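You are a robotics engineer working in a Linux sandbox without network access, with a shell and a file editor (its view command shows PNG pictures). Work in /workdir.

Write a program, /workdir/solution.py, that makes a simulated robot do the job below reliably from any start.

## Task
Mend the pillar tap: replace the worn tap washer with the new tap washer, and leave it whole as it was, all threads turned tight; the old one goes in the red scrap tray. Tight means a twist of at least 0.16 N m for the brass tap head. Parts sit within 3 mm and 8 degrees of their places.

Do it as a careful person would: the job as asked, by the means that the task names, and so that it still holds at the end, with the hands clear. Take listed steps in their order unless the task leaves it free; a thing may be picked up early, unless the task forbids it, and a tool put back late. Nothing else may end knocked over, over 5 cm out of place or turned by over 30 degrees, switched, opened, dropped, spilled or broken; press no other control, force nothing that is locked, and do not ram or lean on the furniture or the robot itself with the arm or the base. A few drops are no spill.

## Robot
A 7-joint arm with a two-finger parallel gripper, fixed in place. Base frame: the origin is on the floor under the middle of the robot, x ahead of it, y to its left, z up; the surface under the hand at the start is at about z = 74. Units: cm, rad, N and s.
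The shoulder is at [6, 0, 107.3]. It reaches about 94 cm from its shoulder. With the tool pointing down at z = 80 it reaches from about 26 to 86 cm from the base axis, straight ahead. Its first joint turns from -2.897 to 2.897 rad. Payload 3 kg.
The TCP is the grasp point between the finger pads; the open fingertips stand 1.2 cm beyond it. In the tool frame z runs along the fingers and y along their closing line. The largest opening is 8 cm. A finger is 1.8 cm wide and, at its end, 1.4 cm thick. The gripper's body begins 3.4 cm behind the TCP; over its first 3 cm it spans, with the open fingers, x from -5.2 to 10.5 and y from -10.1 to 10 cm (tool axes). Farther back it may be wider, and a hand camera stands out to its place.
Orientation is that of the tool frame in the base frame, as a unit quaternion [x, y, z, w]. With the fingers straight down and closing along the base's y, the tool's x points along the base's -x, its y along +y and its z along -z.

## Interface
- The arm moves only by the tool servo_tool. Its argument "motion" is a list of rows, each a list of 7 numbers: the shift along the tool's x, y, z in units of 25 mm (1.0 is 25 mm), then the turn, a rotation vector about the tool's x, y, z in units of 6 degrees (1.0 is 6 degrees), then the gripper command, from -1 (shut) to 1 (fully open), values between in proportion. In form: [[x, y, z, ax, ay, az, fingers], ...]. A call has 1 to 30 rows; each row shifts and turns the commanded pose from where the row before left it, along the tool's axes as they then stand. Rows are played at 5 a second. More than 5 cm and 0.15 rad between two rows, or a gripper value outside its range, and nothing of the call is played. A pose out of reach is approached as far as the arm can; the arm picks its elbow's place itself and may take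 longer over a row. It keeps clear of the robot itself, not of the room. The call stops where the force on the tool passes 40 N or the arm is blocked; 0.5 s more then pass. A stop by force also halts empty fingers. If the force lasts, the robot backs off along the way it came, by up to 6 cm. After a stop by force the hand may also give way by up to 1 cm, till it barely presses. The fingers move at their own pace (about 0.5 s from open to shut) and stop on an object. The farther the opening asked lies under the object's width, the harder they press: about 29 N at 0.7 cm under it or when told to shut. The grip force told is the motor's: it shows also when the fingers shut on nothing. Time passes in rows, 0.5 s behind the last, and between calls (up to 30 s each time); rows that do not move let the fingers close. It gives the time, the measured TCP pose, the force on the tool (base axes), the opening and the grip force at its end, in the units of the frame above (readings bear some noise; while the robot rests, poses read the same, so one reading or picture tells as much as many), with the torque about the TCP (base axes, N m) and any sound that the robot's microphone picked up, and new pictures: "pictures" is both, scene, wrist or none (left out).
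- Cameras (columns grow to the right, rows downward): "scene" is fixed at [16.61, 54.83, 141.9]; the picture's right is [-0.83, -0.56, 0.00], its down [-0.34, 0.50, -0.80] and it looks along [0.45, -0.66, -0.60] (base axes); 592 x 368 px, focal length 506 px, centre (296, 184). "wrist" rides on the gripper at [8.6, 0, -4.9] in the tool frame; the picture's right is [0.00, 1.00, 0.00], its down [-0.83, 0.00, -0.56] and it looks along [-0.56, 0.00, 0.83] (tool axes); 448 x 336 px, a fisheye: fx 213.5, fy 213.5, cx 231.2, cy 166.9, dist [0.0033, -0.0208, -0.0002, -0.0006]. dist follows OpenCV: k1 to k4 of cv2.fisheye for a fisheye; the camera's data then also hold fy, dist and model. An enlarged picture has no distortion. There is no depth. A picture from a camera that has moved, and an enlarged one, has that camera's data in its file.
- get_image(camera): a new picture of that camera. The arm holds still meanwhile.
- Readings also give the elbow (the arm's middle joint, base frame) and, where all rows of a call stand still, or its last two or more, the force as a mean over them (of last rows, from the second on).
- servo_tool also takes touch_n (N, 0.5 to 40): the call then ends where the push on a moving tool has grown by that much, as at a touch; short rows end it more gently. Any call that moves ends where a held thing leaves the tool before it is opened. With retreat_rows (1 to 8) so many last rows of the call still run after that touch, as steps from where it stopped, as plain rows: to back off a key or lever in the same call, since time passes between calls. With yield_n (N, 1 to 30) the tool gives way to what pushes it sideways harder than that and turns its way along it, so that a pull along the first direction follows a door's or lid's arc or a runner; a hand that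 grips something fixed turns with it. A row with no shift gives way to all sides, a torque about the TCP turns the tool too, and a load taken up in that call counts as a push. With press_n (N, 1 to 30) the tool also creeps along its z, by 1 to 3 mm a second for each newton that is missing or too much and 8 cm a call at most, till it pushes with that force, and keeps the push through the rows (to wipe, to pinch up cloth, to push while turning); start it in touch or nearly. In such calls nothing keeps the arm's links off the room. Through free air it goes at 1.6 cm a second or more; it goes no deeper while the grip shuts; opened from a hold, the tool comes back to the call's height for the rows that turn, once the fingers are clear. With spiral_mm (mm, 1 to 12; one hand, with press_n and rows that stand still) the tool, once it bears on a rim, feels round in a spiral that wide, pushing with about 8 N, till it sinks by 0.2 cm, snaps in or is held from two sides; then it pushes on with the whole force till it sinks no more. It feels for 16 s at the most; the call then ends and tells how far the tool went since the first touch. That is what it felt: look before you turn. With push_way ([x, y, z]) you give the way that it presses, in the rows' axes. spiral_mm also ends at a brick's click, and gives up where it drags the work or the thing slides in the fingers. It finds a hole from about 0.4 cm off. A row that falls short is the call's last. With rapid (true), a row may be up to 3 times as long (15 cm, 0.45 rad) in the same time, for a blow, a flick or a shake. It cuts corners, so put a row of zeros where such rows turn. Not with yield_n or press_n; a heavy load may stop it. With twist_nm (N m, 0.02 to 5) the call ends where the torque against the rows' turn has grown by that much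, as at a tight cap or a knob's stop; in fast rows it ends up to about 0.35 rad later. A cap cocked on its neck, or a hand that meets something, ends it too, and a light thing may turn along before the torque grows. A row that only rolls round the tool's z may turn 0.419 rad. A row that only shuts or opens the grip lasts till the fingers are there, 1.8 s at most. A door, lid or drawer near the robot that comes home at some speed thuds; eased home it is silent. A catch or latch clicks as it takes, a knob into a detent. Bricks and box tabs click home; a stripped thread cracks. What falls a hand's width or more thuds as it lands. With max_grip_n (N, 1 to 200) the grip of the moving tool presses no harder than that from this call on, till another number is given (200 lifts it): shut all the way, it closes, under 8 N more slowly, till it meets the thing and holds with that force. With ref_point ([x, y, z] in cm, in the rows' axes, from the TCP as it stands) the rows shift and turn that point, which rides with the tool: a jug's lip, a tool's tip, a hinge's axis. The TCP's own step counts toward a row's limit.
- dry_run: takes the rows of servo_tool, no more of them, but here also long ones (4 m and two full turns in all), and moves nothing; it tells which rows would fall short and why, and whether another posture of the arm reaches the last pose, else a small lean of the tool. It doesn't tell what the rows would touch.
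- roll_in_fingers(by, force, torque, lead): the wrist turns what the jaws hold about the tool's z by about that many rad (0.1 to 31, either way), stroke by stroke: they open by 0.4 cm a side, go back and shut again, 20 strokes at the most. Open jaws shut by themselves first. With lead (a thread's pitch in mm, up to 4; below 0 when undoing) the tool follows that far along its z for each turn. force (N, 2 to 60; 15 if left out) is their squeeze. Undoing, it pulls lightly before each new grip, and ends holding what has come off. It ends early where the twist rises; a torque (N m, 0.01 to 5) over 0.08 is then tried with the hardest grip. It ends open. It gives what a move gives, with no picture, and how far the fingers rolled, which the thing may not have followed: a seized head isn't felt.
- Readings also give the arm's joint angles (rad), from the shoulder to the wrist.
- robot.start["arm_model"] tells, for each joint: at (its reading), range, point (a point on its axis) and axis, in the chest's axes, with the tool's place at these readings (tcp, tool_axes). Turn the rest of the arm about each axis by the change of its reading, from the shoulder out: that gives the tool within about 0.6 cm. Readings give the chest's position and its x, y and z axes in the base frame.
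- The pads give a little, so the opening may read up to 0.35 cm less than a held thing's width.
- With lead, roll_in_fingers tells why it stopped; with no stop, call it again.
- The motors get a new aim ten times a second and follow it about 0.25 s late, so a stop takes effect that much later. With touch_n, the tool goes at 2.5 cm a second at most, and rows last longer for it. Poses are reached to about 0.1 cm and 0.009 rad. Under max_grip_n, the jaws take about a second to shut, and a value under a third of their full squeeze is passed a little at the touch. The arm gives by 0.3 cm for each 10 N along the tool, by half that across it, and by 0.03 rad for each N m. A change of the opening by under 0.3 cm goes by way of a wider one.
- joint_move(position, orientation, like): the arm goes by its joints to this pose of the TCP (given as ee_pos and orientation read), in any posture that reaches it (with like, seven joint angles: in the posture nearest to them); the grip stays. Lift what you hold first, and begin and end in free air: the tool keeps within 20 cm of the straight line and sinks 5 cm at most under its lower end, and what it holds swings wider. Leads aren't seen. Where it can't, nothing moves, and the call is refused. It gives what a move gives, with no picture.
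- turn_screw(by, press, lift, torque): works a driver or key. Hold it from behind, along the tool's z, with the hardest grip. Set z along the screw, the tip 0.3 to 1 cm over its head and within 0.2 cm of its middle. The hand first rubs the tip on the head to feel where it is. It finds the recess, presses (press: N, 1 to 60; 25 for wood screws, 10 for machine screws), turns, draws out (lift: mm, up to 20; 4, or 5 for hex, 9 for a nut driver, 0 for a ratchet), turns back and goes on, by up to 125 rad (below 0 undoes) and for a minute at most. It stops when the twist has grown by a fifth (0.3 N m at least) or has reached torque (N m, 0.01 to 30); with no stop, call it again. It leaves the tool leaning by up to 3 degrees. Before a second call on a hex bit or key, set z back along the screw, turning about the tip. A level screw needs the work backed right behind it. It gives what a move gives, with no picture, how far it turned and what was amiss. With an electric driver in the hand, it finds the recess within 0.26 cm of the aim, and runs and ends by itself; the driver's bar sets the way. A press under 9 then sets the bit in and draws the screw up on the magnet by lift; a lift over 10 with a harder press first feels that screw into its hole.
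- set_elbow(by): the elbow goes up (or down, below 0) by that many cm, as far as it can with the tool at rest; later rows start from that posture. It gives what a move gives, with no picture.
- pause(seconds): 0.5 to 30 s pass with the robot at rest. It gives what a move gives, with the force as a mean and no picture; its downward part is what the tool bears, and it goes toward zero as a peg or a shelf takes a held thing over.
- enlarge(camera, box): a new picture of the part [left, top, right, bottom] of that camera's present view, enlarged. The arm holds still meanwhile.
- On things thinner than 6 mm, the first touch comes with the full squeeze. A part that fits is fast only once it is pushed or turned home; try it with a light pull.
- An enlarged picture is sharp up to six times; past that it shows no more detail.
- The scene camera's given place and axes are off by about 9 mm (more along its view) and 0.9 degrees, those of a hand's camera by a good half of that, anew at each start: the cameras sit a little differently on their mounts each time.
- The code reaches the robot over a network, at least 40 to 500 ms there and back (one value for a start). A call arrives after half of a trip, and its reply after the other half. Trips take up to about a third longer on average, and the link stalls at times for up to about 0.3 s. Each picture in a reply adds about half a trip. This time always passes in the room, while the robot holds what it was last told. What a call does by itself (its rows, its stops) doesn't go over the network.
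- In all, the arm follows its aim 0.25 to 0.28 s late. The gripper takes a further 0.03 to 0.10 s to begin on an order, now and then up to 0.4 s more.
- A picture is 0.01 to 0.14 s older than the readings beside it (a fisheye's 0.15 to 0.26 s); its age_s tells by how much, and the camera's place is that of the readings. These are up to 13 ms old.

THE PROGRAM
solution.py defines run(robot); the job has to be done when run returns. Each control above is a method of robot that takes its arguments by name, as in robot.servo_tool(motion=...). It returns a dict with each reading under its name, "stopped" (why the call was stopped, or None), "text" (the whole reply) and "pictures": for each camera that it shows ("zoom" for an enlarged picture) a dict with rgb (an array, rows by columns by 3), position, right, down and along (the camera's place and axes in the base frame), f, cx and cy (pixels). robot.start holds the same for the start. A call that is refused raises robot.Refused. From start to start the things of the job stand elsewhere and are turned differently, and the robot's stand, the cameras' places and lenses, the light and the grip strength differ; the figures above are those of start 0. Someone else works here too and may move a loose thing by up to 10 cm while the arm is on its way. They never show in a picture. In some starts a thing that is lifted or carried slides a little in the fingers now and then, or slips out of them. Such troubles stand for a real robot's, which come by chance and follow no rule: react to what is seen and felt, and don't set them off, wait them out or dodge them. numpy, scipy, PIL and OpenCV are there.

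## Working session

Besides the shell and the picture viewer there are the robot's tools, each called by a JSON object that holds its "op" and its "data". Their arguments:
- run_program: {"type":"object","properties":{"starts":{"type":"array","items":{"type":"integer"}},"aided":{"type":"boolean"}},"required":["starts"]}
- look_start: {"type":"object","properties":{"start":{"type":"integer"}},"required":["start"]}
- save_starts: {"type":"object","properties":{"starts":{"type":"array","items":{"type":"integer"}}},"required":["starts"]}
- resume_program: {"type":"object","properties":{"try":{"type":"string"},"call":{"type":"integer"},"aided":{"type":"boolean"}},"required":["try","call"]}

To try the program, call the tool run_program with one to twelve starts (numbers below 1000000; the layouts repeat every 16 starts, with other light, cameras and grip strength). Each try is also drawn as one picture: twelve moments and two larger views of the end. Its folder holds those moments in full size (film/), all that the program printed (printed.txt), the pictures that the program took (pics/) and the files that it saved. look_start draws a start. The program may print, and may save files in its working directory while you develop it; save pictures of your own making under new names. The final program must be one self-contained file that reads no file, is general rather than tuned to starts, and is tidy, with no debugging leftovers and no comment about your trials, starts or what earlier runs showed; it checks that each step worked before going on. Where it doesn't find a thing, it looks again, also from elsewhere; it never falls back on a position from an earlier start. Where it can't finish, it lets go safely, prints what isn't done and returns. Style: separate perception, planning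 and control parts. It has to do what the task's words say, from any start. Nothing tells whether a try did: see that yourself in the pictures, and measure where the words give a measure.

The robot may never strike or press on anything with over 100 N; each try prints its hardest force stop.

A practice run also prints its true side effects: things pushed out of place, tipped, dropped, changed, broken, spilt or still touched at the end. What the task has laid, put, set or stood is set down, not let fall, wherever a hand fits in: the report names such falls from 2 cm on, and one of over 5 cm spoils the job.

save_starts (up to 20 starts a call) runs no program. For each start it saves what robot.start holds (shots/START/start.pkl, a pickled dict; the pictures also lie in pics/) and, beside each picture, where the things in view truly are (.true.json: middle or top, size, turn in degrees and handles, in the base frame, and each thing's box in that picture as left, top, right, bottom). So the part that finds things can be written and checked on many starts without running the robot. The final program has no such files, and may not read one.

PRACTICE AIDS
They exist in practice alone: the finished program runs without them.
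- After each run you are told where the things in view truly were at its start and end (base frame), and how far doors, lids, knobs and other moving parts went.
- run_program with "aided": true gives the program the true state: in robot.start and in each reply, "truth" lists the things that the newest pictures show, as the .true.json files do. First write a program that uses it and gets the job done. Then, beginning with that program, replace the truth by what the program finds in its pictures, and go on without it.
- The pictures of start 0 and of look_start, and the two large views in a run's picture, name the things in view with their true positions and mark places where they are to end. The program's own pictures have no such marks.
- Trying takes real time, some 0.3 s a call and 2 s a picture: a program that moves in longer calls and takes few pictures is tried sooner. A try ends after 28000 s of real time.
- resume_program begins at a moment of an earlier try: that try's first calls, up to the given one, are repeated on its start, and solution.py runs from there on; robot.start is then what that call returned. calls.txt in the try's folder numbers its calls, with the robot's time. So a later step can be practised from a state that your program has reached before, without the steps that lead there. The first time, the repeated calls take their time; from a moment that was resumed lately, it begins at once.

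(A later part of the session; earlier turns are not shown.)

{"op": "run_program", "data": {"starts": [5,6], "aided": true}}

```text
start 5: the program ran to its end; ended at 317 s after 249 calls; force stops 0; side effects: none; picture: runs/011_start5/film.png
truly, at the start (base frame, cm): new tap washer middle [77.5, 23.4, 75.7], turned -39.0 degrees; brass tap head middle [66.8, 34.0, 85.1], turned -90.0 degrees; cross handle middle [66.8, 34.0, 88.2], turned -90.0 degrees; scrap tray top [47.5, 28.6, 74.4], turned 103.0 degrees
truly, at the end (base frame, cm): brass tap head middle [66.8, 34.0, 85.1], turned -68.0 degrees; cross handle middle [66.8, 34.0, 88.2], turned -90.0 degrees; worn tap washer middle [47.5, 28.5, 76.1], turned -59.0 degrees; scrap tray top [47.5, 28.7, 74.4], turned 103.0 degrees; tap leaflet middle [92.6, 34.7, 87.3], turned -90.0 degrees; red scrap tray middle [47.5, 28.7, 74.9], turned 103.0 degrees; trap body middle [68.2, 0.5, 77.6], turned 0.0 degrees; red seal middle [56.8, -0.5, 74.6], turned -90.0 degrees
 48.01 91.8 ] yaw=45.4 z=[-0.004 -0.002] F=[0.4, -0.4, -0.4] T=[0.02, 0.01, 0.0] w=5.01 g=0.1 stop=None []
move       t=296.1 p=[61.82 48.01 80.06] yaw=45.2 z=[-0.004  0.   ] F=[-0.8, -0.3, -0.5] T=[0.02, 0.01, -0.01] w=5.01 g=0.1 stop=None []
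move       t=298.4 p=[61.74 48.15 77.08] yaw=45.2 z=[-0.004  0.   ] F=[0.0, 0.1, 1.1] T=[0.01, 0.01, -0.01] w=5.01 g=0.1 stop=None []
move       t=299.6 p=[61.79 48.12 75.71] yaw=45.2 z=[-0.004  0.   ] F=[-0.2, -0.2, 0.3] T=[0.01, -0.02, -0.01] w=5.01 g=0.0 stop=None []
grip       t=301.2 p=[61.79 48.12 75.66] yaw=45.2 z=[-0.004  0.   ] F=[0.6, -0.4, 0.4] T=[0.02, -0.02, 0.0] w=3.01 g=35.2 stop=None ['mean force: [-0.13, 0.08, -0.25]']
move       t=303.4 p=[61.86 48.28 91.46] yaw=45.2 z=[-0.001  0.002] F=[0.2, -0.6, -1.0] T=[-0.01, 0.01, 0.0] w=3.01 g=34.6 stop=None []
   TRUTH carry cross handle [61.9, 48.3, 90.7] -90.0 0 inhand [-0.042 -0.016  0.76 ]
move       t=305.5 p=[66.69 33.9  91.47] yaw=45.2 z=[-0.002  0.004] F=[-0.1, 0.5, -1.1] T=[-0.03, 0.0, 0.02] w=3.01 g=34.4 stop=None []
   TRUTH carry cross handle [66.7, 33.9, 90.7] -90.0 0 inhand [-0.006 -0.01   0.77 ]
move       t=306.9 p=[66.77 33.91 90.14] yaw=45.2 z=[-0.002  0.004] F=[0.7, 0.5, -1.2] T=[0.0, 0.0, -0.02] w=3.01 g=34.8 stop=None []
fix        t=307.7 p=[66.87 34.07 90.24] yaw=45.2 z=[-0.001  0.002] F=[0.2, -0.2, -0.5] T=[0.02, 0.01, 0.0] w=3.01 g=35.1 stop=None []
fix        t=308.5 p=[66.76 34.06 90.24] yaw=45.2 z=[-0.001  0.002] F=[1.1, 0.4, -0.7] T=[-0.01, 0.0, -0.02] w=2.98 g=34.9 stop=None []
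fix        t=309.3 p=[66.76 33.94 90.18] yaw=45.2 z=[-0.002  0.004] F=[0.5, 0.2, -0.7] T=[-0.05, -0.02, 0.01] w=2.98 g=34.5 stop=None []
push       t=314.2 p=[66.8  34.03 88.87] yaw=45.2 z=[-0.002  0.004] F=[0.1, 1.0, 0.6] T=[0.03, 0.03, -0.03] w=2.98 g=34.7 stop=stopped in row 20: the force on the tool changed by as much as was asked; the commanded pose now lies on the row's line, as far along as the tool got ['heard: snap', "stopped in row 20: the force on the tool changed by as much as was asked; the commanded pose now lies on the row's line, as far along as the tool got"]
grip       t=315.4 p=[66.71 33.91 88.91] yaw=45.2 z=[-0.002  0.004] F=[0.0, 0.1, -0.8] T=[-0.03, -0.03, -0.05] w=4.99 g=0.1 stop=None ['mean force: [0.96, 0.61, -0.04]']
move       t=317.0 p=[66.82 33.97 95.87] yaw=45.2 z=[0.001 0.003] F=[-0.6, 0.4, -0.7] T=[0.0, -0.04, -0.01] w=4.99 g=0.1 stop=None []
   TRUTH  cross handle [66.8, 34.0, 88.2] -90.0 0 inhand [0.013 0.027 7.67 ]
DONE

start 6: the program ran to its end; ended at 302 s after 234 calls; force stops 0; side effects: none; picture: runs/011_start6/film.png
truly, at the start (base frame, cm): new tap washer middle [38.4, 61.8, 75.7], turned -128.0 degrees; brass tap head middle [47.9, 67.7, 85.1], turned -45.0 degrees; cross handle middle [47.9, 67.7, 88.2], turned -45.0 degrees; scrap tray top [44.2, 47.5, 74.4], turned -23.0 degrees; red scrap tray middle [44.2, 47.5, 74.9], turned -23.0 degrees; red seal middle [65.3, 36.3, 74.6], turned -45.0 degrees; trap body middle [72.6, 45.1, 77.6], turned 45.0 degrees; black sealing ring middle [72.7, 30.3, 75.2], turned -45.0 degrees; seal rest middle [72.7, 30.3, 74.5], turned -45.0 degrees
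truly, at the end (base frame, cm): brass tap head middle [47.9, 67.7, 85.1], turned -24.0 degrees; cross handle middle [47.9, 67.7, 88.2], turned -45.0 degrees; worn tap washer middle [44.3, 47.5, 76.1], turned -53.0 degrees; scrap tray top [44.3, 47.5, 74.4], turned -23.0 degrees; tap leaflet middle [70.9, 78.3, 87.3], turned -39.0 degrees; red scrap tray middle [44.3, 47.5, 74.9], turned -23.0 degrees; trap body middle [72.6, 45.1, 77.6], turned 45.0 degrees
aw=90.1 z=[ 0.004 -0.001] F=[-0.3, -0.3, 0.4] T=[-0.01, -0.01, 0.02] w=4.98 g=0.0 stop=None []
move       t=282.7 p=[31.51 72.19 77.04] yaw=90.1 z=[ 0.003 -0.003] F=[-0.9, 0.0, 0.3] T=[-0.01, 0.01, -0.02] w=4.98 g=0.0 stop=None []
fix        t=283.5 p=[31.62 72.16 77.14] yaw=90.1 z=[ 0.004 -0.001] F=[0.4, 0.7, 0.3] T=[-0.02, 0.01, -0.02] w=4.98 g=0.1 stop=None []
move       t=284.7 p=[31.63 72.13 75.57] yaw=90.1 z=[ 0.003 -0.003] F=[-0.5, -0.1, -0.4] T=[-0.01, 0.0, -0.01] w=4.98 g=0.0 stop=None []
grip       t=286.2 p=[31.61 72.13 75.58] yaw=90.1 z=[ 0.004 -0.001] F=[0.4, 0.6, 0.2] T=[0.02, 0.03, 0.0] w=3.01 g=35.5 stop=None ['mean force: [0.25, 0.06, -0.12]']
move       t=288.4 p=[31.58 72.15 91.52] yaw=90.1 z=[ 0.003 -0.003] F=[-0.4, 0.2, -1.1] T=[-0.01, 0.03, 0.02] w=3.01 g=34.9 stop=None []
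   TRUTH carry cross handle [31.6, 72.2, 90.9] -45.0 0 inhand [-0.052 -0.018  0.62 ]
move       t=290.6 p=[47.95 67.83 91.2 ] yaw=90.1 z=[ 0.001 -0.001] F=[0.6, 0.3, -0.6] T=[0.01, -0.01, -0.03] w=3.01 g=35.5 stop=None []
   TRUTH carry cross handle [48.0, 67.8, 90.6] -45.0 0 inhand [ 0.029 -0.049  0.6  ]
move       t=291.9 p=[47.99 67.75 90.15] yaw=90.1 z=[ 0.004 -0.001] F=[-0.1, -0.2, -0.8] T=[-0.01, -0.02, 0.01] w=3.01 g=34.9 stop=None []
fix        t=292.7 p=[47.9  67.68 90.27] yaw=90.1 z=[ 0.003 -0.003] F=[0.5, -0.9, -0.9] T=[-0.01, -0.01, 0.02] w=3.01 g=34.9 stop=None []
fix        t=293.5 p=[47.79 67.69 90.14] yaw=90.1 z=[ 0.004 -0.001] F=[0.6, 0.5, -0.7] T=[-0.02, 0.0, 0.01] w=2.99 g=34.6 stop=None []
fix        t=294.2 p=[47.9  67.67 90.23] yaw=90.1 z=[ 0.003 -0.003] F=[-0.2, 0.2, 0.2] T=[0.01, -0.02, 0.03] w=2.99 g=34.8 stop=None []
push       t=299.1 p=[47.94 67.73 88.76] yaw=90.1 z=[ 0.001 -0.001] F=[-1.3, 0.5, 0.5] T=[0.01, 0.05, -0.01] w=2.99 g=34.8 stop=stopped in row 20: the force on the tool changed by as much as was asked; the commanded pose now lies on the row's line, as far along as the tool got ['heard: snap', "stopped in row 20: the force on the tool changed by as much as was asked; the commanded pose now lies on the row's line, as far along as the tool got"]
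grip       t=300.1 p=[48.04 67.73 88.77] yaw=90.1 z=[ 0.001 -0.001] F=[-0.1, 0.3, -0.1] T=[-0.01, -0.01, 0.0] w=4.96 g=0.0 stop=None ['mean force: [0.14, -0.54, 0.21]']
move       t=301.7 p=[47.85 67.62 96.11] yaw=90.1 z=[ 0.001 -0.001] F=[-0.9, -0.3, 0.5] T=[-0.02, -0.02, -0.01] w=4.96 g=0.1 stop=None []
   TRUTH  cross handle [47.9, 67.7, 88.2] -45.0 0 inhand [-0.091 -0.039  7.91 ]
DONE
```

```bash
cd /workdir; sed -i 's/^ODD=22/ODD=0/' dev/aid1.py; (cat <<'EOF'
import builtins
LOG=open('log.txt','w')
def print(*a,**k):
    builtins.print(*a,file=LOG,flush=True)
    if a and a[0] in('FAIL','DONE'): builtins.print(*a)
EOF
cat dev/lib0.py dev/aid1.py) > solution.py; du -sh runs/011*; df -h /workdir | tail -1
```

```text
42M	runs/011_start5
41M	runs/011_start6
/dev/vda        252G  1.6G   80G   2% /
```

{"op": "run_program", "data": {"starts": [1,2,3,4,7,8,9,10,11,12,13,14], "aided": true}}

```text
start 1: the program ran to its end; ended at 128 s after 87 calls; force stops 0; side effects: none; picture: runs/012_start1/film.png
truly, at the start (base frame, cm): new tap washer middle [62.8, 23.5, 75.7], turned -51.0 degrees; brass tap head middle [66.8, 14.0, 85.1], turned -90.0 degrees; cross handle middle [66.8, 14.0, 88.2], turned -90.0 degrees; scrap tray top [61.9, -5.3, 74.4], turned -117.0 degrees
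truly, at the end (base frame, cm): new tap washer middle [62.8, 23.5, 75.7], turned -51.0 degrees; brass tap head middle [52.5, 25.9, 77.1], turned 150.0 degrees; cross handle middle [53.8, 14.0, 75.0], turned -90.0 degrees; worn tap washer middle [66.8, 14.0, 82.9], turned -90.0 degrees; scrap tray top [61.9, -5.3, 74.4], turned -117.0 degrees; red scrap tray middle [61.9, -5.3, 74.9], turned -117.0 degrees; tap leaflet middle [86.8, 4.2, 87.3], turned -86.0 degrees
FAIL not held

start 2: the program ran to its end; ended at 180 s after 143 calls; force stops 0; side effects: none; picture: runs/012_start2/film.png
truly, at the start (base frame, cm): new tap washer middle [33.6, 54.4, 75.7], turned -133.0 degrees; brass tap head middle [51.5, 50.1, 85.1], turned -45.0 degrees; cross handle middle [51.5, 50.1, 88.2], turned -45.0 degrees; scrap tray top [57.6, 33.7, 74.4], turned -53.0 degrees
truly, at the end (base frame, cm): new tap washer middle [51.1, 50.0, 83.2], turned 163.0 degrees; brass tap head middle [41.8, 29.2, 77.1], turned -165.0 degrees; cross handle middle [40.8, 42.7, 75.0], turned -45.0 degrees; worn tap washer middle [57.5, 33.7, 76.1], turned -40.0 degrees; scrap tray top [57.6, 33.7, 74.4], turned -53.0 degrees; red scrap tray middle [57.6, 33.7, 74.9], turned -53.0 degrees; tap leaflet middle [62.7, 72.2, 87.3], turned -48.0 degrees; trap body middle [76.2, 27.4, 77.6], turned 45.0 degrees; red seal middle [68.8, 18.6, 74.6], turned -45.0 degrees
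FAIL washer not seated

start 3: the program ran to its end; ended at 305 s after 240 calls; force stops 0; side effects: none; picture: runs/012_start3/film.png
truly, at the start (base frame, cm): new tap washer middle [45.3, 54.3, 75.7], turned 79.0 degrees; brass tap head middle [58.5, 57.1, 85.1], turned -45.0 degrees; cross handle middle [58.5, 57.1, 88.2], turned -45.0 degrees; scrap tray top [53.7, 37.7, 74.4], turned -59.0 degrees; red scrap tray middle [53.7, 37.7, 74.9], turned -59.0 degrees
truly, at the end (base frame, cm): brass tap head middle [58.5, 57.1, 85.1], turned -46.0 degrees; cross handle middle [43.7, 69.0, 75.0], turned -101.0 degrees; worn tap washer middle [53.8, 37.6, 76.1], turned -57.0 degrees; scrap tray top [53.7, 37.7, 74.4], turned -59.0 degrees; tap leaflet middle [67.5, 77.5, 87.3], turned -28.0 degrees; red scrap tray middle [53.7, 37.7, 74.9], turned -59.0 degrees
FAIL stopped in row 8: the held thing left the tool; the commanded pose is now the measured one

start 4: the program ran to its end; ended at 203 s after 154 calls; force stops 0; side effects: none; picture: runs/012_start4/film.png
truly, at the start (base frame, cm): new tap washer middle [45.9, 43.9, 75.7], turned -61.0 degrees; brass tap head middle [47.9, 53.6, 85.1], turned -45.0 degrees; cross handle middle [47.9, 53.6, 88.2], turned -45.0 degrees; scrap tray top [61.6, 43.3, 74.4], turned -49.0 degrees; red seal middle [65.3, 22.1, 74.6], turned -45.0 degrees; trap body middle [72.6, 30.9, 77.6], turned 45.0 degrees; red scrap tray middle [61.6, 43.3, 74.9], turned -49.0 degrees; black sealing ring middle [72.7, 16.1, 75.2], turned -45.0 degrees; seal rest middle [72.7, 16.1, 74.5], turned -45.0 degrees
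truly, at the end (base frame, cm): new tap washer middle [47.8, 53.6, 82.9], turned -60.0 degrees; brass tap head middle [30.2, 45.9, 75.4], turned 44.0 degrees; cross handle middle [35.6, 62.3, 75.0], turned -45.0 degrees; worn tap washer middle [61.6, 43.4, 76.1], turned 55.0 degrees; scrap tray top [61.7, 43.3, 74.4], turned -49.0 degrees; tap leaflet middle [57.9, 74.1, 87.3], turned -40.0 degrees; red scrap tray middle [61.7, 43.3, 74.9], turned -49.0 degrees; trap body middle [72.6, 30.9, 77.6], turned 45.0 degrees; red seal middle [65.3, 22.1, 74.6], turned -45.0 degrees
FAIL stopped in row 7: the held thing left the tool; the commanded pose is now the measured one

start 7: the program ran to its end; ended at 386 s after 252 calls; force stops 1, the hardest at 40 N; side effects: none; picture: runs/012_start7/film.png
truly, at the start (base frame, cm): new tap washer middle [53.0, 17.7, 75.7], turned -16.0 degrees; brass tap head middle [66.8, 9.0, 85.1], turned -90.0 degrees; cross handle middle [66.8, 9.0, 88.2], turned -90.0 degrees; scrap tray top [49.8, 1.2, 74.4], turned -117.0 degrees; red scrap tray middle [49.8, 1.2, 74.9], turned -117.0 degrees
truly, at the end (base frame, cm): brass tap head middle [66.8, 9.0, 85.1], turned -94.0 degrees; cross handle middle [66.8, 9.0, 88.2], turned -90.0 degrees; worn tap washer middle [49.8, 1.1, 76.1], turned -88.0 degrees; scrap tray top [49.8, 1.3, 74.4], turned -117.0 degrees; tap leaflet middle [85.3, 12.4, 87.3], turned -86.0 degrees; red scrap tray middle [49.8, 1.3, 74.9], turned -117.0 degrees; trap body middle [68.2, -24.5, 77.6], turned 0.0 degrees
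DONE

start 8: the program ran to its end; ended at 324 s after 246 calls; force stops 0; side effects: none; picture: runs/012_start8/film.png
truly, at the start (base frame, cm): new tap washer middle [41.3, 54.6, 75.7], turned 171.0 degrees; brass tap head middle [51.5, 50.1, 85.1], turned -45.0 degrees; cross handle middle [51.5, 50.1, 88.2], turned -45.0 degrees; scrap tray top [49.2, 35.3, 74.4], turned -40.0 degrees; red scrap tray middle [49.2, 35.3, 74.9], turned -40.0 degrees; red seal middle [68.8, 18.6, 74.6], turned -45.0 degrees
truly, at the end (base frame, cm): brass tap head middle [51.5, 50.1, 85.1], turned -127.0 degrees; cross handle middle [51.5, 50.1, 88.3], turned -45.0 degrees; worn tap washer middle [49.2, 35.2, 76.1], turned -54.0 degrees; scrap tray top [49.2, 35.3, 74.4], turned -40.0 degrees; tap leaflet middle [64.1, 60.4, 87.3], turned -50.0 degrees; red scrap tray middle [49.2, 35.3, 74.9], turned -40.0 degrees; trap body middle [76.2, 27.4, 77.6], turned 45.0 degrees
DONE

start 9: the program ran to its end; ended at 251 s after 160 calls; force stops 0; side effects: none; picture: runs/012_start9/film.png
truly, at the start (base frame, cm): new tap washer middle [27.9, 49.4, 75.7], turned 52.0 degrees; brass tap head middle [47.9, 53.6, 85.1], turned -45.0 degrees; cross handle middle [47.9, 53.6, 88.2], turned -45.0 degrees; scrap tray top [47.5, 36.7, 74.4], turned -63.0 degrees; red scrap tray middle [47.5, 36.7, 74.9], turned -63.0 degrees; red seal middle [65.3, 22.1, 74.6], turned -45.0 degrees; trap body middle [72.6, 30.9, 77.6], turned 45.0 degrees
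truly, at the end (base frame, cm): new tap washer middle [47.9, 53.6, 82.9], turned 33.0 degrees; brass tap head middle [36.6, 30.2, 75.4], turned -125.0 degrees; cross handle middle [35.5, 62.2, 75.0], turned -45.0 degrees; worn tap washer middle [47.6, 36.7, 76.1], turned -44.0 degrees; scrap tray top [47.5, 36.7, 74.4], turned -63.0 degrees; red scrap tray middle [47.5, 36.7, 74.9], turned -63.0 degrees; red seal middle [65.3, 22.1, 74.6], turned -45.0 degrees
FAIL stopped in row 7: the held thing left the tool; the commanded pose is now the measured one

start 10: the program ran to its end; ended at 409 s after 245 calls; force stops 0; side effects: none; picture: runs/012_start10/film.png
truly, at the start (base frame, cm): new tap washer middle [34.7, 62.3, 75.7], turned -127.0 degrees; brass tap head middle [51.5, 57.1, 85.1], turned -45.0 degrees; cross handle middle [51.5, 57.1, 88.2], turned -45.0 degrees; scrap tray top [54.0, 39.6, 74.4], turned -64.0 degrees
truly, at the end (base frame, cm): brass tap head middle [51.5, 57.1, 85.1], turned -46.0 degrees; cross handle middle [51.5, 57.1, 88.2], turned -45.0 degrees; worn tap washer middle [54.1, 39.6, 76.1], turned -54.0 degrees; scrap tray top [54.1, 39.6, 74.4], turned -64.0 degrees; tap leaflet middle [64.6, 73.1, 87.3], turned -51.0 degrees; red scrap tray middle [54.1, 39.6, 74.9], turned -64.0 degrees; trap body middle [76.2, 34.5, 77.6], turned 45.0 degrees; red seal middle [68.8, 25.7, 74.6], turned -45.0 degrees
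DONE

start 11: the program ran to its end; ended at 363 s after 247 calls; force stops 0; side effects: none; picture: runs/012_start11/film.png
truly, at the start (base frame, cm): new tap washer middle [25.8, 68.1, 75.7], turned 27.0 degrees; brass tap head middle [47.9, 60.7, 85.1], turned -45.0 degrees; cross handle middle [47.9, 60.7, 88.2], turned -45.0 degrees; scrap tray top [54.4, 40.1, 74.4], turned -54.0 degrees
truly, at the end (base frame, cm): brass tap head middle [47.9, 60.7, 85.1], turned -46.0 degrees; cross handle middle [47.9, 60.7, 88.2], turned -45.0 degrees; worn tap washer middle [54.5, 40.1, 76.1], turned -53.0 degrees; scrap tray top [54.4, 40.2, 74.4], turned -54.0 degrees; tap leaflet middle [56.0, 80.8, 87.3], turned -53.0 degrees; red scrap tray middle [54.4, 40.2, 74.9], turned -54.0 degrees; trap body middle [72.6, 38.0, 77.6], turned 45.0 degrees; red seal middle [65.3, 29.2, 74.6], turned -45.0 degrees
DONE

start 12: the program ran to its end; ended at 369 s after 235 calls; force stops 0; side effects: none; picture: runs/012_start12/film.png
truly, at the start (base frame, cm): new tap washer middle [49.5, 66.8, 75.7], turned 49.0 degrees; brass tap head middle [51.5, 57.1, 85.1], turned -45.0 degrees; cross handle middle [51.5, 57.1, 88.2], turned -45.0 degrees; scrap tray top [64.0, 42.4, 74.4], turned -31.0 degrees
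truly, at the end (base frame, cm): brass tap head middle [51.5, 57.1, 85.1], turned -46.0 degrees; cross handle middle [40.4, 49.4, 75.0], turned -59.0 degrees; worn tap washer middle [64.2, 42.3, 76.1], turned -96.0 degrees; scrap tray top [64.0, 42.4, 74.4], turned -31.0 degrees; red scrap tray middle [64.0, 42.4, 74.9], turned -31.0 degrees; tap leaflet middle [65.0, 72.4, 87.3], turned -44.0 degrees; trap body middle [76.2, 34.5, 77.6], turned 45.0 degrees; red seal middle [68.8, 25.7, 74.6], turned -45.0 degrees
FAIL stopped in row 8: the held thing left the tool; the commanded pose is now the measured one

start 13: the program ran to its end; ended at 324 s after 243 calls; force stops 0; side effects: none; picture: runs/012_start13/film.png
truly, at the start (base frame, cm): new tap washer middle [43.8, 53.2, 75.7], turned -37.0 degrees; brass tap head middle [44.4, 64.2, 85.1], turned -45.0 degrees; cross handle middle [44.4, 64.2, 88.2], turned -45.0 degrees; scrap tray top [49.7, 44.7, 74.4], turned -62.0 degrees; red scrap tray middle [49.7, 44.7, 74.9], turned -62.0 degrees; red seal middle [61.7, 32.7, 74.6], turned -45.0 degrees; trap body middle [69.1, 41.5, 77.6], turned 45.0 degrees; black sealing ring middle [69.2, 26.7, 75.2], turned -45.0 degrees; seal rest middle [69.2, 26.7, 74.5], turned -45.0 degrees
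truly, at the end (base frame, cm): brass tap head middle [44.4, 64.2, 85.1], turned -46.0 degrees; cross handle middle [44.4, 64.2, 88.2], turned -45.0 degrees; worn tap washer middle [49.7, 44.8, 76.1], turned -48.0 degrees; scrap tray top [49.7, 44.8, 74.4], turned -62.0 degrees; tap leaflet middle [57.6, 81.2, 87.3], turned -33.0 degrees; red scrap tray middle [49.7, 44.8, 74.9], turned -62.0 degrees; trap body middle [69.1, 41.5, 77.6], turned 45.0 degrees; red seal middle [61.7, 32.7, 74.6], turned -45.0 degrees
DONE

start 14: the program ran to its end; ended at 312 s after 240 calls; force stops 0; side effects: none; picture: runs/012_start14/film.png
truly, at the start (base frame, cm): new tap washer middle [30.6, 48.6, 75.7], turned -93.0 degrees; brass tap head middle [47.9, 53.6, 85.1], turned -45.0 degrees; cross handle middle [47.9, 53.6, 88.2], turned -45.0 degrees; scrap tray top [55.2, 37.4, 74.4], turned -80.0 degrees; red seal middle [65.3, 22.1, 74.6], turned -45.0 degrees; red scrap tray middle [55.2, 37.4, 74.9], turned -80.0 degrees; trap body middle [72.6, 30.9, 77.6], turned 45.0 degrees; black sealing ring middle [72.7, 16.1, 75.2], turned -45.0 degrees; seal rest middle [72.7, 16.1, 74.5], turned -45.0 degrees; trap bottom middle [79.8, 23.2, 76.6], turned -45.0 degrees
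truly, at the end (base frame, cm): brass tap head middle [47.9, 53.6, 85.1], turned -46.0 degrees; cross handle middle [33.4, 59.6, 75.0], turned -45.0 degrees; worn tap washer middle [55.2, 37.3, 76.1], turned -136.0 degrees; scrap tray top [55.3, 37.5, 74.4], turned -80.0 degrees; tap leaflet middle [57.4, 75.9, 87.3], turned -45.0 degrees; red scrap tray middle [55.3, 37.5, 74.9], turned -80.0 degrees
FAIL stopped in row 8: the held thing left the tool; the commanded pose is now the measured one
```

```bash
cd /workdir; f() { sed "s/stop=None//; s/stop=stopped in \(row [0-9]*\): the force on the tool changed[^\[]*\[[^]]*\]/TOUCH \1/; s/'mean force: /'mf/; s/ T=\[[^]]*\]//; s/ z=\[[^]]*\]//" | cut -c1-200; }; for s in 1 3 4 9 12 14; do echo "== $s"; grep -B4 -A4 '^FAIL' runs/012_start$s/log.txt | grep -v '^pause' | f; done
```

```text
== 1
   TRUTH carry brass tap head [66.8, 14.0, 89.4] 150.0 0 inhand [-0.02 -0.03  0.04]
   TRUTH carry cross handle [53.8, 14.0, 75.0] -90.0 0 inhand [13.009  0.077 14.414]
   TRUTH carry worn tap washer [66.8, 14.0, 82.9] -90.0 0 inhand [-0.007 -0.017  6.54 ]
move       t=123.1 p=[50.7  27.43 89.42] yaw=0.3 F=[0.0, 0.2, -0.2] w=0.01 g=27.0  ['heard: thud']
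FAIL not held
   TRUTH  brass tap head [52.5, 25.9, 77.1] 150.0 0 inhand [-1.746 -1.506 12.307]
move       t=127.3 p=[50.68 27.42 89.5 ] yaw=0.3 F=[-0.9, -0.1, 1.1] w=0.01 g=27.7 stop=stopped in row 1: the held thing left the tool; the commanded pose is now the measured one ['stopped in row 1: t
== 3
fix        t=296.2 p=[39.5  66.11 77.05] yaw=90.2 F=[-0.6, -0.4, -0.1] w=4.97 g=0.0  []
move       t=297.4 p=[39.43 66.15 75.38] yaw=90.2 F=[0.1, -0.3, -0.7] w=4.97 g=0.0  []
grip       t=298.9 p=[39.44 66.14 75.4 ] yaw=90.2 F=[-0.2, 0.2, 0.7] w=3.0 g=43.9  ['mf[0.03, -0.02, 0.03]']
move       t=301.1 p=[39.54 66.35 88.49] yaw=90.2 F=[0.0, 1.1, 1.2] w=0.0 g=34.4 stop=stopped in row 8: the held thing left the tool; the commanded pose is now the measured one ['stopped in row 8: the
FAIL stopped in row 8: the held thing left the tool; the commanded pose is now the measured one
   TRUTH  cross handle [43.7, 69.0, 75.0] -101.0 0 inhand [-2.632 -4.161 13.289]
move       t=304.9 p=[39.76 66.26 95.64] yaw=90.2 F=[0.5, -0.3, -0.8] w=0.0 g=34.0  []
== 4
grip       t=193.4 p=[33.33 49.54 77.15] yaw=45.2 F=[0.2, 0.6, -0.3] w=2.96 g=42.1  ['mf[-0.18, -0.3, -0.05]']
move       t=195.5 p=[33.31 49.54 89.49] yaw=45.2 F=[0.1, 0.2, -2.1] w=2.96 g=42.3  []
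   TRUTH carry brass tap head [33.3, 49.6, 89.4] -165.0 0 inhand [-0.036  0.049  0.09 ]
move       t=198.1 p=[44.74 52.78 89.41] yaw=45.2 F=[-0.4, -0.5, -0.2] w=0.0 g=32.1 stop=stopped in row 7: the held thing left the tool; the commanded pose is now the measured one ['heard: thud', 'sto
FAIL stopped in row 7: the held thing left the tool; the commanded pose is now the measured one
   TRUTH  brass tap head [30.2, 45.9, 75.4] 44.0 103 inhand [14.953  5.35  14.147]
move       t=202.4 p=[44.54 52.81 95.95] yaw=45.2 F=[0.0, -0.1, -1.2] w=0.0 g=32.4  []
== 9
fix        t=238.6 p=[31.71 37.34 78.62] yaw=44.7 F=[-0.3, -0.2, -0.5] w=4.97 g=0.0  []
move       t=240.2 p=[31.77 37.24 77.09] yaw=44.7 F=[0.9, -0.4, -0.4] w=4.97 g=0.0  []
grip       t=242.5 p=[31.78 37.23 77.11] yaw=44.7 F=[1.2, -0.2, 0.1] w=2.98 g=41.0  ['mf[0.25, -0.28, 0.23]']
move       t=245.1 p=[31.69 37.37 89.2 ] yaw=44.7 F=[-0.2, -0.2, -0.6] w=0.0 g=27.9 stop=stopped in row 7: the held thing left the tool; the commanded pose is now the measured one ['stopped in row 7: 
FAIL stopped in row 7: the held thing left the tool; the commanded pose is now the measured one
   TRUTH  brass tap head [36.6, 30.2, 75.4] -125.0 103 inhand [ 1.617 -8.549 13.79 ]
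move       t=250.6 p=[31.43 37.25 95.87] yaw=44.7 F=[0.4, 0.3, 0.4] w=0.0 g=27.8  []
== 12
move       t=357.0 p=[40.81 49.57 77.06] yaw=90.3 F=[0.4, 0.6, 0.9] w=4.95 g=0.1  []
move       t=358.5 p=[40.81 49.51 75.51] yaw=90.3 F=[-0.5, -0.6, 0.5] w=4.95 g=0.1  []
grip       t=360.6 p=[40.83 49.51 75.53] yaw=90.3 F=[0.7, 0.3, 0.0] w=3.0 g=34.2  ['mf[0.35, 0.16, -0.05]']
move       t=363.0 p=[41.04 49.62 87.46] yaw=90.3 F=[-0.3, -0.3, 0.6] w=0.02 g=26.1 stop=stopped in row 8: the held thing left the tool; the commanded pose is now the measured one ['stopped in row 8: 
FAIL stopped in row 8: the held thing left the tool; the commanded pose is now the measured one
   TRUTH  cross handle [40.4, 49.4, 75.0] -59.0 0 inhand [ 0.109  0.583 12.281]
move       t=368.4 p=[41.1  49.77 95.91] yaw=90.3 F=[-0.4, 0.6, -0.4] w=0.02 g=26.4  []
== 14
move       t=303.0 p=[35.82 62.17 77.11] yaw=90.0 F=[0.0, -1.0, 0.4] w=4.98 g=0.0  []
move       t=304.2 p=[35.69 62.14 75.65] yaw=89.8 F=[-0.4, 0.3, -0.2] w=4.98 g=0.1  []
grip       t=305.7 p=[35.72 62.1  75.65] yaw=89.8 F=[0.0, -0.8, -0.5] w=2.99 g=34.0  ['mf[0.24, -0.16, 0.13]']
move       t=307.8 p=[35.68 62.26 87.24] yaw=90.0 F=[-0.2, 0.7, 0.7] w=0.0 g=20.1 stop=stopped in row 8: the held thing left the tool; the commanded pose is now the measured one ['stopped in row 8: th
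FAIL stopped in row 8: the held thing left the tool; the commanded pose is now the measured one
   TRUTH  cross handle [33.4, 59.6, 75.0] -45.0 0 inhand [ 2.556  2.293 12.02 ]
move       t=311.9 p=[35.73 62.14 95.82] yaw=90.0 F=[0.4, -0.4, -0.4] w=0.0 g=20.4  []
```

```bash
cd /workdir; for s in 2 7 8 10 11 13; do echo "== $s"; grep 'TRUTH carry\|stop=stopped.*40\|the force on the tool pass\|HEAD' runs/012_start$s/log.txt | sed 's/TRUTH carry//' | cut -c1-130 | awk 'NR%2==0 || /HEAD|stop/' ; done; grep -h 'stop=[^N]' runs/012_start7/log.txt | grep -v "changed by as much" | cut -c1-260
```

```text
== 2
    cross handle [40.8, 42.9, 91.7] -45.0 0 inhand [0.   0.   0.65]
    cross handle [40.8, 42.7, 75.0] -45.0 0 inhand [12.785  2.321 14.48 ]
    brass tap head [41.7, 29.4, 89.3] -165.0 0 inhand [-0.056 -0.043  0.   ]
    new tap washer [40.0, 52.7, 86.3] 177.0 1 inhand [-0.125  0.047  1.631]
== 7
    cross handle [64.3, 23.6, 92.0] -90.0 0 inhand [-0.043  0.011  0.61 ]
    cross handle [64.2, 23.8, 75.0] -90.0 0 inhand [ 2.59  14.787 14.484]
    brass tap head [54.0, 30.5, 89.3] 150.0 0 inhand [0.15  0.009 0.11 ]
    new tap washer [53.0, 17.6, 86.2] -16.0 0 inhand [-0.05  -0.001  1.68 ]
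    brass tap head [54.1, 30.8, 89.6] 150.0 0 inhand [ 0.14   0.07  -0.029]
head       t=246.4 p=[66.84  9.06 85.82] yaw=120.0 z=[-0.014 -0.001] F=[-0.6, 0.2, -1.9] T=[0.01, 0.01, -0.03] w=2.99 g=30.7 stop=
screw      t=334.2 p=[66.76  9.07 85.14] yaw=-44.9 z=[-0.001 -0.002] F=[-1.4, 0.8, -0.7] T=[0.04, -0.01, -0.03] w=2.99 g=30.5 stop
HEAD {'name': 'brass tap head', 'centre': [66.8, 9.0, 85.1], 'size': [3.8, 3.8, 6.2], 'yaw': -94.0, 'tilt': 0, 'foot_top_z': [82.0
    cross handle [66.8, 9.1, 90.8] -90.0 0 inhand [-0.001  0.015  0.7  ]
push       t=381.5 p=[66.8   9.01 88.82] yaw=45.0 z=[0. 0.] F=[1.1, 1.1, 0.7] T=[0.03, 0.08, 0.02] w=3.0 g=31.2 stop=stopped in ro
== 8
    cross handle [36.1, 42.8, 91.9] -45.0 0 inhand [0.027 0.021 0.7  ]
    cross handle [36.0, 43.0, 75.0] -45.0 0 inhand [15.984  5.891 14.627]
    brass tap head [32.6, 63.3, 89.5] -165.0 0 inhand [0.092 0.006 0.12 ]
    new tap washer [41.2, 54.5, 86.5] 171.0 1 inhand [ 0.041 -0.018  1.62 ]
    brass tap head [32.5, 63.4, 89.5] -165.0 0 inhand [-0.     0.057 -0.03 ]
HEAD {'name': 'brass tap head', 'centre': [51.5, 50.1, 85.1], 'size': [3.8, 3.8, 6.2], 'yaw': -127.0, 'tilt': 0, 'foot_top_z': [82
    cross handle [51.4, 50.0, 90.7] -45.0 0 inhand [-0.01  0.02  0.69]
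== 10
    cross handle [40.8, 49.6, 91.7] -45.0 0 inhand [ 0.02  -0.028  0.59 ]
    cross handle [40.9, 49.7, 75.0] -45.0 0 inhand [12.727  2.404 14.51 ]
    brass tap head [27.4, 50.6, 89.4] -165.0 0 inhand [-0.078  0.078 -0.05 ]
    new tap washer [34.7, 62.4, 86.4] -129.0 0 inhand [-0.125 -0.027  1.69 ]
    brass tap head [27.4, 50.6, 89.5] -165.0 0 inhand [-0.106 -0.021 -0.08 ]
HEAD {'name': 'brass tap head', 'centre': [51.5, 57.1, 85.1], 'size': [3.8, 3.8, 6.2], 'yaw': -46.0, 'tilt': 0, 'foot_top_z': [82.
    cross handle [51.7, 57.0, 90.8] -45.0 0 inhand [0.    0.002 0.77 ]
== 11
    cross handle [37.4, 53.5, 92.0] -45.0 0 inhand [ 0.03 -0.01  0.61]
    cross handle [37.4, 53.5, 75.0] -45.0 0 inhand [12.306  2.448 14.535]
    brass tap head [38.1, 39.7, 89.4] -165.0 0 inhand [ 0.014 -0.     0.14 ]
    new tap washer [25.6, 68.1, 86.4] 27.0 1 inhand [ 0.207 -0.027  1.63 ]
    brass tap head [38.3, 39.7, 89.4] -165.0 0 inhand [-0.014  0.043  0.09 ]
HEAD {'name': 'brass tap head', 'centre': [47.9, 60.7, 85.1], 'size': [3.8, 3.8, 6.2], 'yaw': -46.0, 'tilt': 0, 'foot_top_z': [82.
    cross handle [48.0, 60.6, 91.0] -45.0 1 inhand [0.102 0.02  0.59 ]
== 13
    cross handle [32.1, 72.8, 91.8] -45.0 0 inhand [-0.022 -0.008  0.65 ]
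    cross handle [32.1, 72.8, 75.0] -45.0 0 inhand [ 2.651 14.764 14.503]
    brass tap head [29.9, 60.2, 89.4] -165.0 0 inhand [ 0.071 -0.028  0.18 ]
    new tap washer [36.7, 55.9, 86.4] -20.0 0 inhand [-0.063 -0.013  1.63 ]
    brass tap head [29.9, 60.3, 89.5] -165.0 0 inhand [-0.12   0.035 -0.07 ]
HEAD {'name': 'brass tap head', 'centre': [44.4, 64.2, 85.1], 'size': [3.8, 3.8, 6.2], 'yaw': -46.0, 'tilt': 0, 'foot_top_z': [82.
    cross handle [44.6, 64.2, 90.8] -45.0 0 inhand [ 0.031 -0.029  0.7  ]
head       t=246.4 p=[66.84  9.06 85.82] yaw=120.0 z=[-0.014 -0.001] F=[-0.6, 0.2, -1.9] T=[0.01, 0.01, -0.03] w=2.99 g=30.7 stop=stopped in row 21: the force on the tool passed its limit at 40 N (the readings are from after the stop); the commanded pose is no
screw      t=334.2 p=[66.76  9.07 85.14] yaw=-44.9 z=[-0.001 -0.002] F=[-1.4, 0.8, -0.7] T=[0.04, -0.01, -0.03] w=2.99 g=30.5 stop=stopped in row 11: the torque grew by the amount asked; the commanded pose is now the measured one ['stops so far: 1, the hardest
```

```bash
cd /workdir; cat > f.sh <<'EOF'
#!/bin/bash
sed "s/ \['stopped in.*//; s/, \"stopped in.*//; s/stop=None//; s/stop=stopped in \(row [0-9]*\): the force on the tool changed[^\[]*/TOUCH \1/; s/; the commanded pose[^\[]*//; s/\[\"stopped in.*//; s/'mean force: /'mf/; s/ t=[0-9.]*//; s/   */ /g" | cut -c1-${1:-170}
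EOF
chmod +x f.sh; echo == 2; grep -A22 'TRUTH appr \|TRUTH  worn' runs/012_start2/log.txt | tail -32 | ./f.sh | sed 's/ T=\[[^]]*\]//'; echo == 7; grep -B8 -A3 '^head' runs/012_start7/log.txt | ./f.sh; echo == 8;  grep -B3 -A60 '^head' runs/012_start8/log.txt | grep -v '^move\|^fix' | ./f.sh | sed 's/ z=\[[^]]*\]//' | head -30
```

```text
== 2
 TRUTH carry worn tap washer [57.5, 33.4, 86.5] -40.0 0 inhand [ 0.072 -0.13 1.63 ]
move p=[57.48 33.5 88.12] yaw=49.9 z=[ 0.001 -0.002] F=[-0.8, -0.3, -0.2] w=0.79 g=22.3 ['mf[0.15, -0.18, 0.15]']
move p=[57.54 33.57 79.27] yaw=49.8 z=[-0.001 -0.003] F=[-1.2, 0.0, -0.4] w=0.79 g=22.9 []
set p=[57.52 33.74 77.71] yaw=49.9 z=[ 0.001 -0.002] F=[0.5, -1.1, -0.3] w=0.79 g=21.8 TOUCH row 12
grip p=[57.52 33.73 77.71] yaw=49.9 z=[ 0.001 -0.002] F=[-0.4, -0.8, -0.2] w=2.44 g=0.2 ['mf[-0.05, 0.09, 0.08]']
move p=[57.76 33.62 89.96] yaw=49.9 z=[ 0.001 -0.002] F=[0.3, -1.0, -0.4] w=2.44 g=0.1 []
 TRUTH worn tap washer [57.5, 33.7, 76.1] -40.0 0 inhand [ 0.095 0.276 13.86 ]
move p=[33.52 54.4 92.01] yaw=58.2 z=[ 0.002 -0.003] F=[-0.5, 0.9, -0.5] w=2.44 g=0.0 []
move p=[33.69 54.42 82.28] yaw=58.2 z=[0. 0.] F=[0.1, 0.1, 0.5] w=2.44 g=0.0 []
 TRUTH appr new tap washer [37.4, 53.4, 75.7] -154.0 2 inhand [-1.091 -3.69 6.58 ]
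move p=[37.47 53.22 92.1 ] yaw=58.2 z=[0.002 0.001] F=[0.0, 1.0, -0.6] w=2.44 g=0.0 []
move p=[37.33 53.21 82.29] yaw=58.6 z=[-0.003 0.005] F=[-0.5, 0.2, 0.5] w=2.44 g=0.0 []
 TRUTH appr new tap washer [40.0, 52.8, 75.7] 177.0 0 inhand [-1.023 -2.526 6.58 ]
move p=[40.07 52.68 91.9 ] yaw=58.6 z=[-0.003 0.005] F=[-0.6, 0.5, -0.5] w=2.44 g=0.1 []
move p=[40.1 52.81 82.24] yaw=58.6 z=[-0.005 0.004] F=[-0.6, 0.2, -0.5] w=2.44 g=0.1 []
move p=[39.99 52.72 78.9 ] yaw=58.6 z=[-0.003 0.005] F=[0.7, -0.5, -0.1] w=2.44 g=0.1 []
fix p=[39.97 52.81 78.8 ] yaw=58.6 z=[-0.003 0.005] F=[-0.1, -1.1, 0.1] w=2.44 g=0.0 []
move p=[39.97 52.68 77.4 ] yaw=58.6 z=[-0.003 0.005] F=[0.5, -0.6, -0.2] w=2.44 g=0.2 []
grip p=[39.96 52.68 77.4 ] yaw=58.6 z=[-0.003 0.005] F=[0.2, -0.4, 0.1] w=0.81 g=19.7 ['mf[0.01, 0.2, 0.01]']
move p=[39.98 52.56 87.93] yaw=58.6 z=[-0.003 0.005] F=[0.7, -0.2, -0.2] w=0.81 g=19.2 []
 TRUTH carry new tap washer [40.0, 52.7, 86.3] 177.0 1 inhand [-0.125 0.047 1.631]
move p=[51.44 50.12 87.92] yaw=45.2 z=[-0.002 0.004] F=[0.4, 0.1, -0.9] w=0.81 g=19.1 []
 TRUTH carry new tap washer [51.5, 50.2, 86.3] 164.0 1 inhand [-0.097 0.008 1.62 ]
move p=[51.42 50.16 86.76] yaw=45.2 z=[0.001 0.003] F=[-0.1, -0.6, -0.2] w=0.81 g=19.5 []
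fix p=[51.45 50.06 86.88] yaw=45.2 z=[0.001 0.003] F=[0.9, -0.2, -1.0] w=0.81 g=19.0 []
insert p=[51.6 50.02 86.01] yaw=45.2 z=[0.001 0.003] F=[-0.2, -0.8, 0.2] w=0.81 g=19.3 TOUCH row 10
grip p=[51.6 50.03 86.01] yaw=45.2 z=[0.001 0.003] F=[0.2, 0.0, 0.3] w=2.41 g=0.1 ['mf[-0.39, -0.13, 0.03]']
move p=[51.48 49.99 89.99] yaw=45.2 z=[0.001 0.003] F=[0.4, -0.4, 0.5] w=2.41 g=0.0 []
 TRUTH new tap washer [51.1, 50.0, 83.2] 163.0 25 inhand [0.279 0.269 6.79 ]
FAIL washer not seated
pause p=[51.48 50.01 90.01] yaw=45.2 z=[0.001 0.003] F=[-0.1, 0.6, 1.0] w=2.41 g=0.0 ['mf[0.0, -0.21, 0.01]']
move p=[51.44 50. 95.94] yaw=45.2 z=[-0.003 0.003] F=[-0.9, 0.4, -0.8] w=2.41 g=0.0 []
== 7
 TRUTH carry brass tap head [54.1, 30.8, 89.6] 150.0 0 inhand [ 0.14 0.07 -0.029]
move p=[66.76 9.01 89.41] yaw=-0.5 z=[-0.006 0.002] F=[0.0, 0.3, -2.5] T=[-0.03, 0.02, -0.01] w=2.99 g=30.9 []
 TRUTH carry brass tap head [66.6, 9.0, 89.4] 150.0 0 inhand [ 0.16 -0.011 0.011]
move p=[66.74 8.91 89.4 ] yaw=119.3 z=[-0.004 0. ] F=[0.1, -0.5, -2.3] T=[0.01, 0.0, -0.01] w=2.99 g=30.9 []
move p=[66.85 8.94 88.33] yaw=120.0 z=[-0.004 0. ] F=[0.2, -0.3, -1.3] T=[0.02, 0.04, 0.0] w=2.99 g=31.0 []
fix p=[66.73 8.96 88.12] yaw=120.0 z=[-0.004 0. ] F=[0.4, 0.4, -2.0] T=[-0.01, 0.0, -0.01] w=2.99 g=30.8 []
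fix p=[66.81 8.95 88.27] yaw=119.9 z=[-0.004 0. ] F=[-0.4, -0.6, -2.4] T=[-0.02, -0.03, -0.02] w=2.99 g=31.0 []
fix p=[66.69 8.98 88.19] yaw=119.9 z=[-0.004 0. ] F=[-0.5, -0.6, -1.6] T=[0.01, 0.02, 0.01] w=2.99 g=30.6 []
head p=[66.84 9.06 85.82] yaw=120.0 z=[-0.014 -0.001] F=[-0.6, 0.2, -1.9] T=[0.01, 0.01, -0.03] w=2.99 g=30.7 stop=stopped in row 21: the force on the tool passed its lim
 TRUTH new tap washer [66.8, 9.0, 82.9] -56.0 0 inhand [0.051 0.027 2.92 ]
 TRUTH brass tap head [66.8, 9.0, 85.8] -90.0 1 inhand [0.032 0.064 0.021]
screw p=[66.82 9.05 85.7 ] yaw=29.8 z=[0.001 0.004] F=[1.1, 2.7, -3.6] T=[-0.01, -0.04, -0.03] w=2.99 g=31.4 ['stops so far: 1, the hardest at 40 N']
== 8
head p=[51.59 50.07 85.88] yaw=164.9 F=[-0.1, 0.7, -0.1] T=[-0.03, 0.01, 0.0] w=2.98 g=29.0 TOUCH row 22
 TRUTH new tap washer [51.4, 50.1, 82.9] -147.0 1 inhand [-0.185 0.026 2.98 ]
 TRUTH brass tap head [51.6, 50.1, 85.7] -45.0 4 inhand [ 0.002 -0.031 0.18 ]
screw p=[51.46 50.02 85.86] yaw=74.6 F=[1.1, -1.6, -0.2] T=[-0.24, 0.07, 0.0] w=2.98 g=28.4 []
screw p=[51.44 50.06 85.81] yaw=-15.2 F=[0.4, -0.6, -0.4] T=[0.02, 0.01, 0.01] w=2.98 g=28.8 []
grip p=[51.44 50.06 85.82] yaw=-15.2 F=[0.5, 0.3, -1.1] T=[0.02, 0.0, -0.01] w=4.56 g=0.1 ['mf[0.2, -0.28, -0.27]']
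grip p=[51.48 50.07 85.72] yaw=164.9 F=[0.2, 0.8, 0.2] T=[0.0, 0.02, -0.05] w=2.98 g=28.9 ['mf[0.12, 0.23, 0.15]']
screw p=[51.47 50.06 85.67] yaw=74.8 F=[0.5, 0.5, 0.1] T=[-0.04, 0.01, -0.07] w=2.98 g=28.9 []
screw p=[51.47 50.06 85.63] yaw=-15.3 F=[-4.1, -1.6, 0.0] T=[0.02, 0.0, 0.01] w=2.98 g=29.2 []
grip p=[51.51 50.08 85.81] yaw=-15.2 F=[0.3, 0.0, -0.4] T=[0.02, -0.02, 0.02] w=4.6 g=0.0 ['mf[-1.07, -0.28, -0.69]']
grip p=[51.51 50.05 85.64] yaw=164.7 F=[0.4, -2.0, 1.0] T=[-0.06, 0.03, 0.0] w=2.97 g=29.0 ['mf[-0.19, -1.96, 0.6]']
screw p=[51.47 50.03 85.59] yaw=74.8 F=[-1.6, -6.0, 0.8] T=[0.02, -0.08, 0.0] w=2.97 g=28.9 []
screw p=[51.45 50.06 85.54] yaw=-15.3 F=[-2.1, -3.4, 0.4] T=[0.06, -0.03, -0.02] w=2.97 g=28.7 []
grip p=[51.47 50.11 85.58] yaw=-14.9 F=[-0.3, 0.2, -0.6] T=[-0.01, -0.01, -0.01] w=4.57 g=0.0 ['mf[-0.44, -0.88, -0.4]']
grip p=[51.5 50.09 85.56] yaw=165.1 F=[0.5, 0.1, 0.9] T=[0.02, -0.01, -0.01] w=3.03 g=29.3 ['mf[0.18, -0.31, -0.05]']
screw p=[51.48 50.08 85.51] yaw=74.9 F=[-3.2, -4.9, 0.9] T=[0.03, -0.06, 0.01] w=3.03 g=29.3 []
screw p=[51.46 50.09 85.44] yaw=-15.2 F=[-4.9, -4.5, 0.2] T=[-0.01, -0.15, 0.02] w=3.03 g=29.0 []
grip p=[51.46 50.09 85.45] yaw=-15.2 F=[0.1, -0.2, -0.2] T=[-0.02, 0.0, 0.01] w=4.58 g=0.0 ['mf[0.04, -0.3, -0.23]']
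grip p=[51.48 50.05 85.5 ] yaw=165.1 F=[-0.3, -1.1, 0.4] T=[0.0, 0.02, 0.0] w=2.97 g=29.4 ['mf[-0.37, -0.94, -0.01]']
screw p=[51.48 50.05 85.46] yaw=74.9 F=[-2.5, -5.0, 0.7] T=[0.05, -0.06, -0.01] w=2.97 g=28.5 []
screw p=[51.47 50.06 85.39] yaw=-15.2 F=[0.2, -3.4, -0.4] T=[0.03, -0.01, -0.01] w=2.97 g=29.4 []
grip p=[51.5 50.11 85.52] yaw=-15.2 F=[-0.1, -0.7, 0.0] T=[0.01, -0.01, 0.01] w=4.57 g=0.0 ['mf[-0.12, -0.56, -0.51]']
grip p=[51.52 50.05 85.37] yaw=165.1 F=[-0.2, 0.4, -0.2] T=[-0.01, 0.0, 0.02] w=2.98 g=29.6 ['mf[0.41, 0.61, 0.11]']
screw p=[51.48 50.03 85.32] yaw=75.0 F=[-2.5, -1.7, 0.9] T=[0.02, -0.04, -0.02] w=2.98 g=29.3 []
screw p=[51.44 50.05 85.28] yaw=-15.3 F=[-2.2, -1.9, 0.1] T=[0.01, -0.06, 0.01] w=2.98 g=29.3 []
grip p=[51.54 50.15 85.38] yaw=-15.1 F=[-0.5, -0.4, 0.2] T=[0.02, 0.01, 0.03] w=4.58 g=0.0 ['mf[-0.42, -0.54, -0.44]']
grip p=[51.5 50.04 85.22] yaw=165.1 F=[-0.8, -0.4, -0.2] T=[-0.02, 0.02, -0.01] w=2.98 g=28.6 ['mf[0.02, -0.36, 0.06]']
screw p=[51.49 50.02 85.21] yaw=102.6 F=[0.7, 0.2, -0.5] T=[0.03, 0.04, -0.04] w=2.98 g=28.9 stop=stopped in row 10: the torque grew by the amount asked
 TRUTH new tap washer [51.4, 50.1, 82.9] -147.0 0 inhand [-0.101 0.073 2.31 ]
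 TRUTH brass tap head [51.5, 50.1, 85.1] -108.0 0 inhand [-0.076 -0.027 0.11 ]
```

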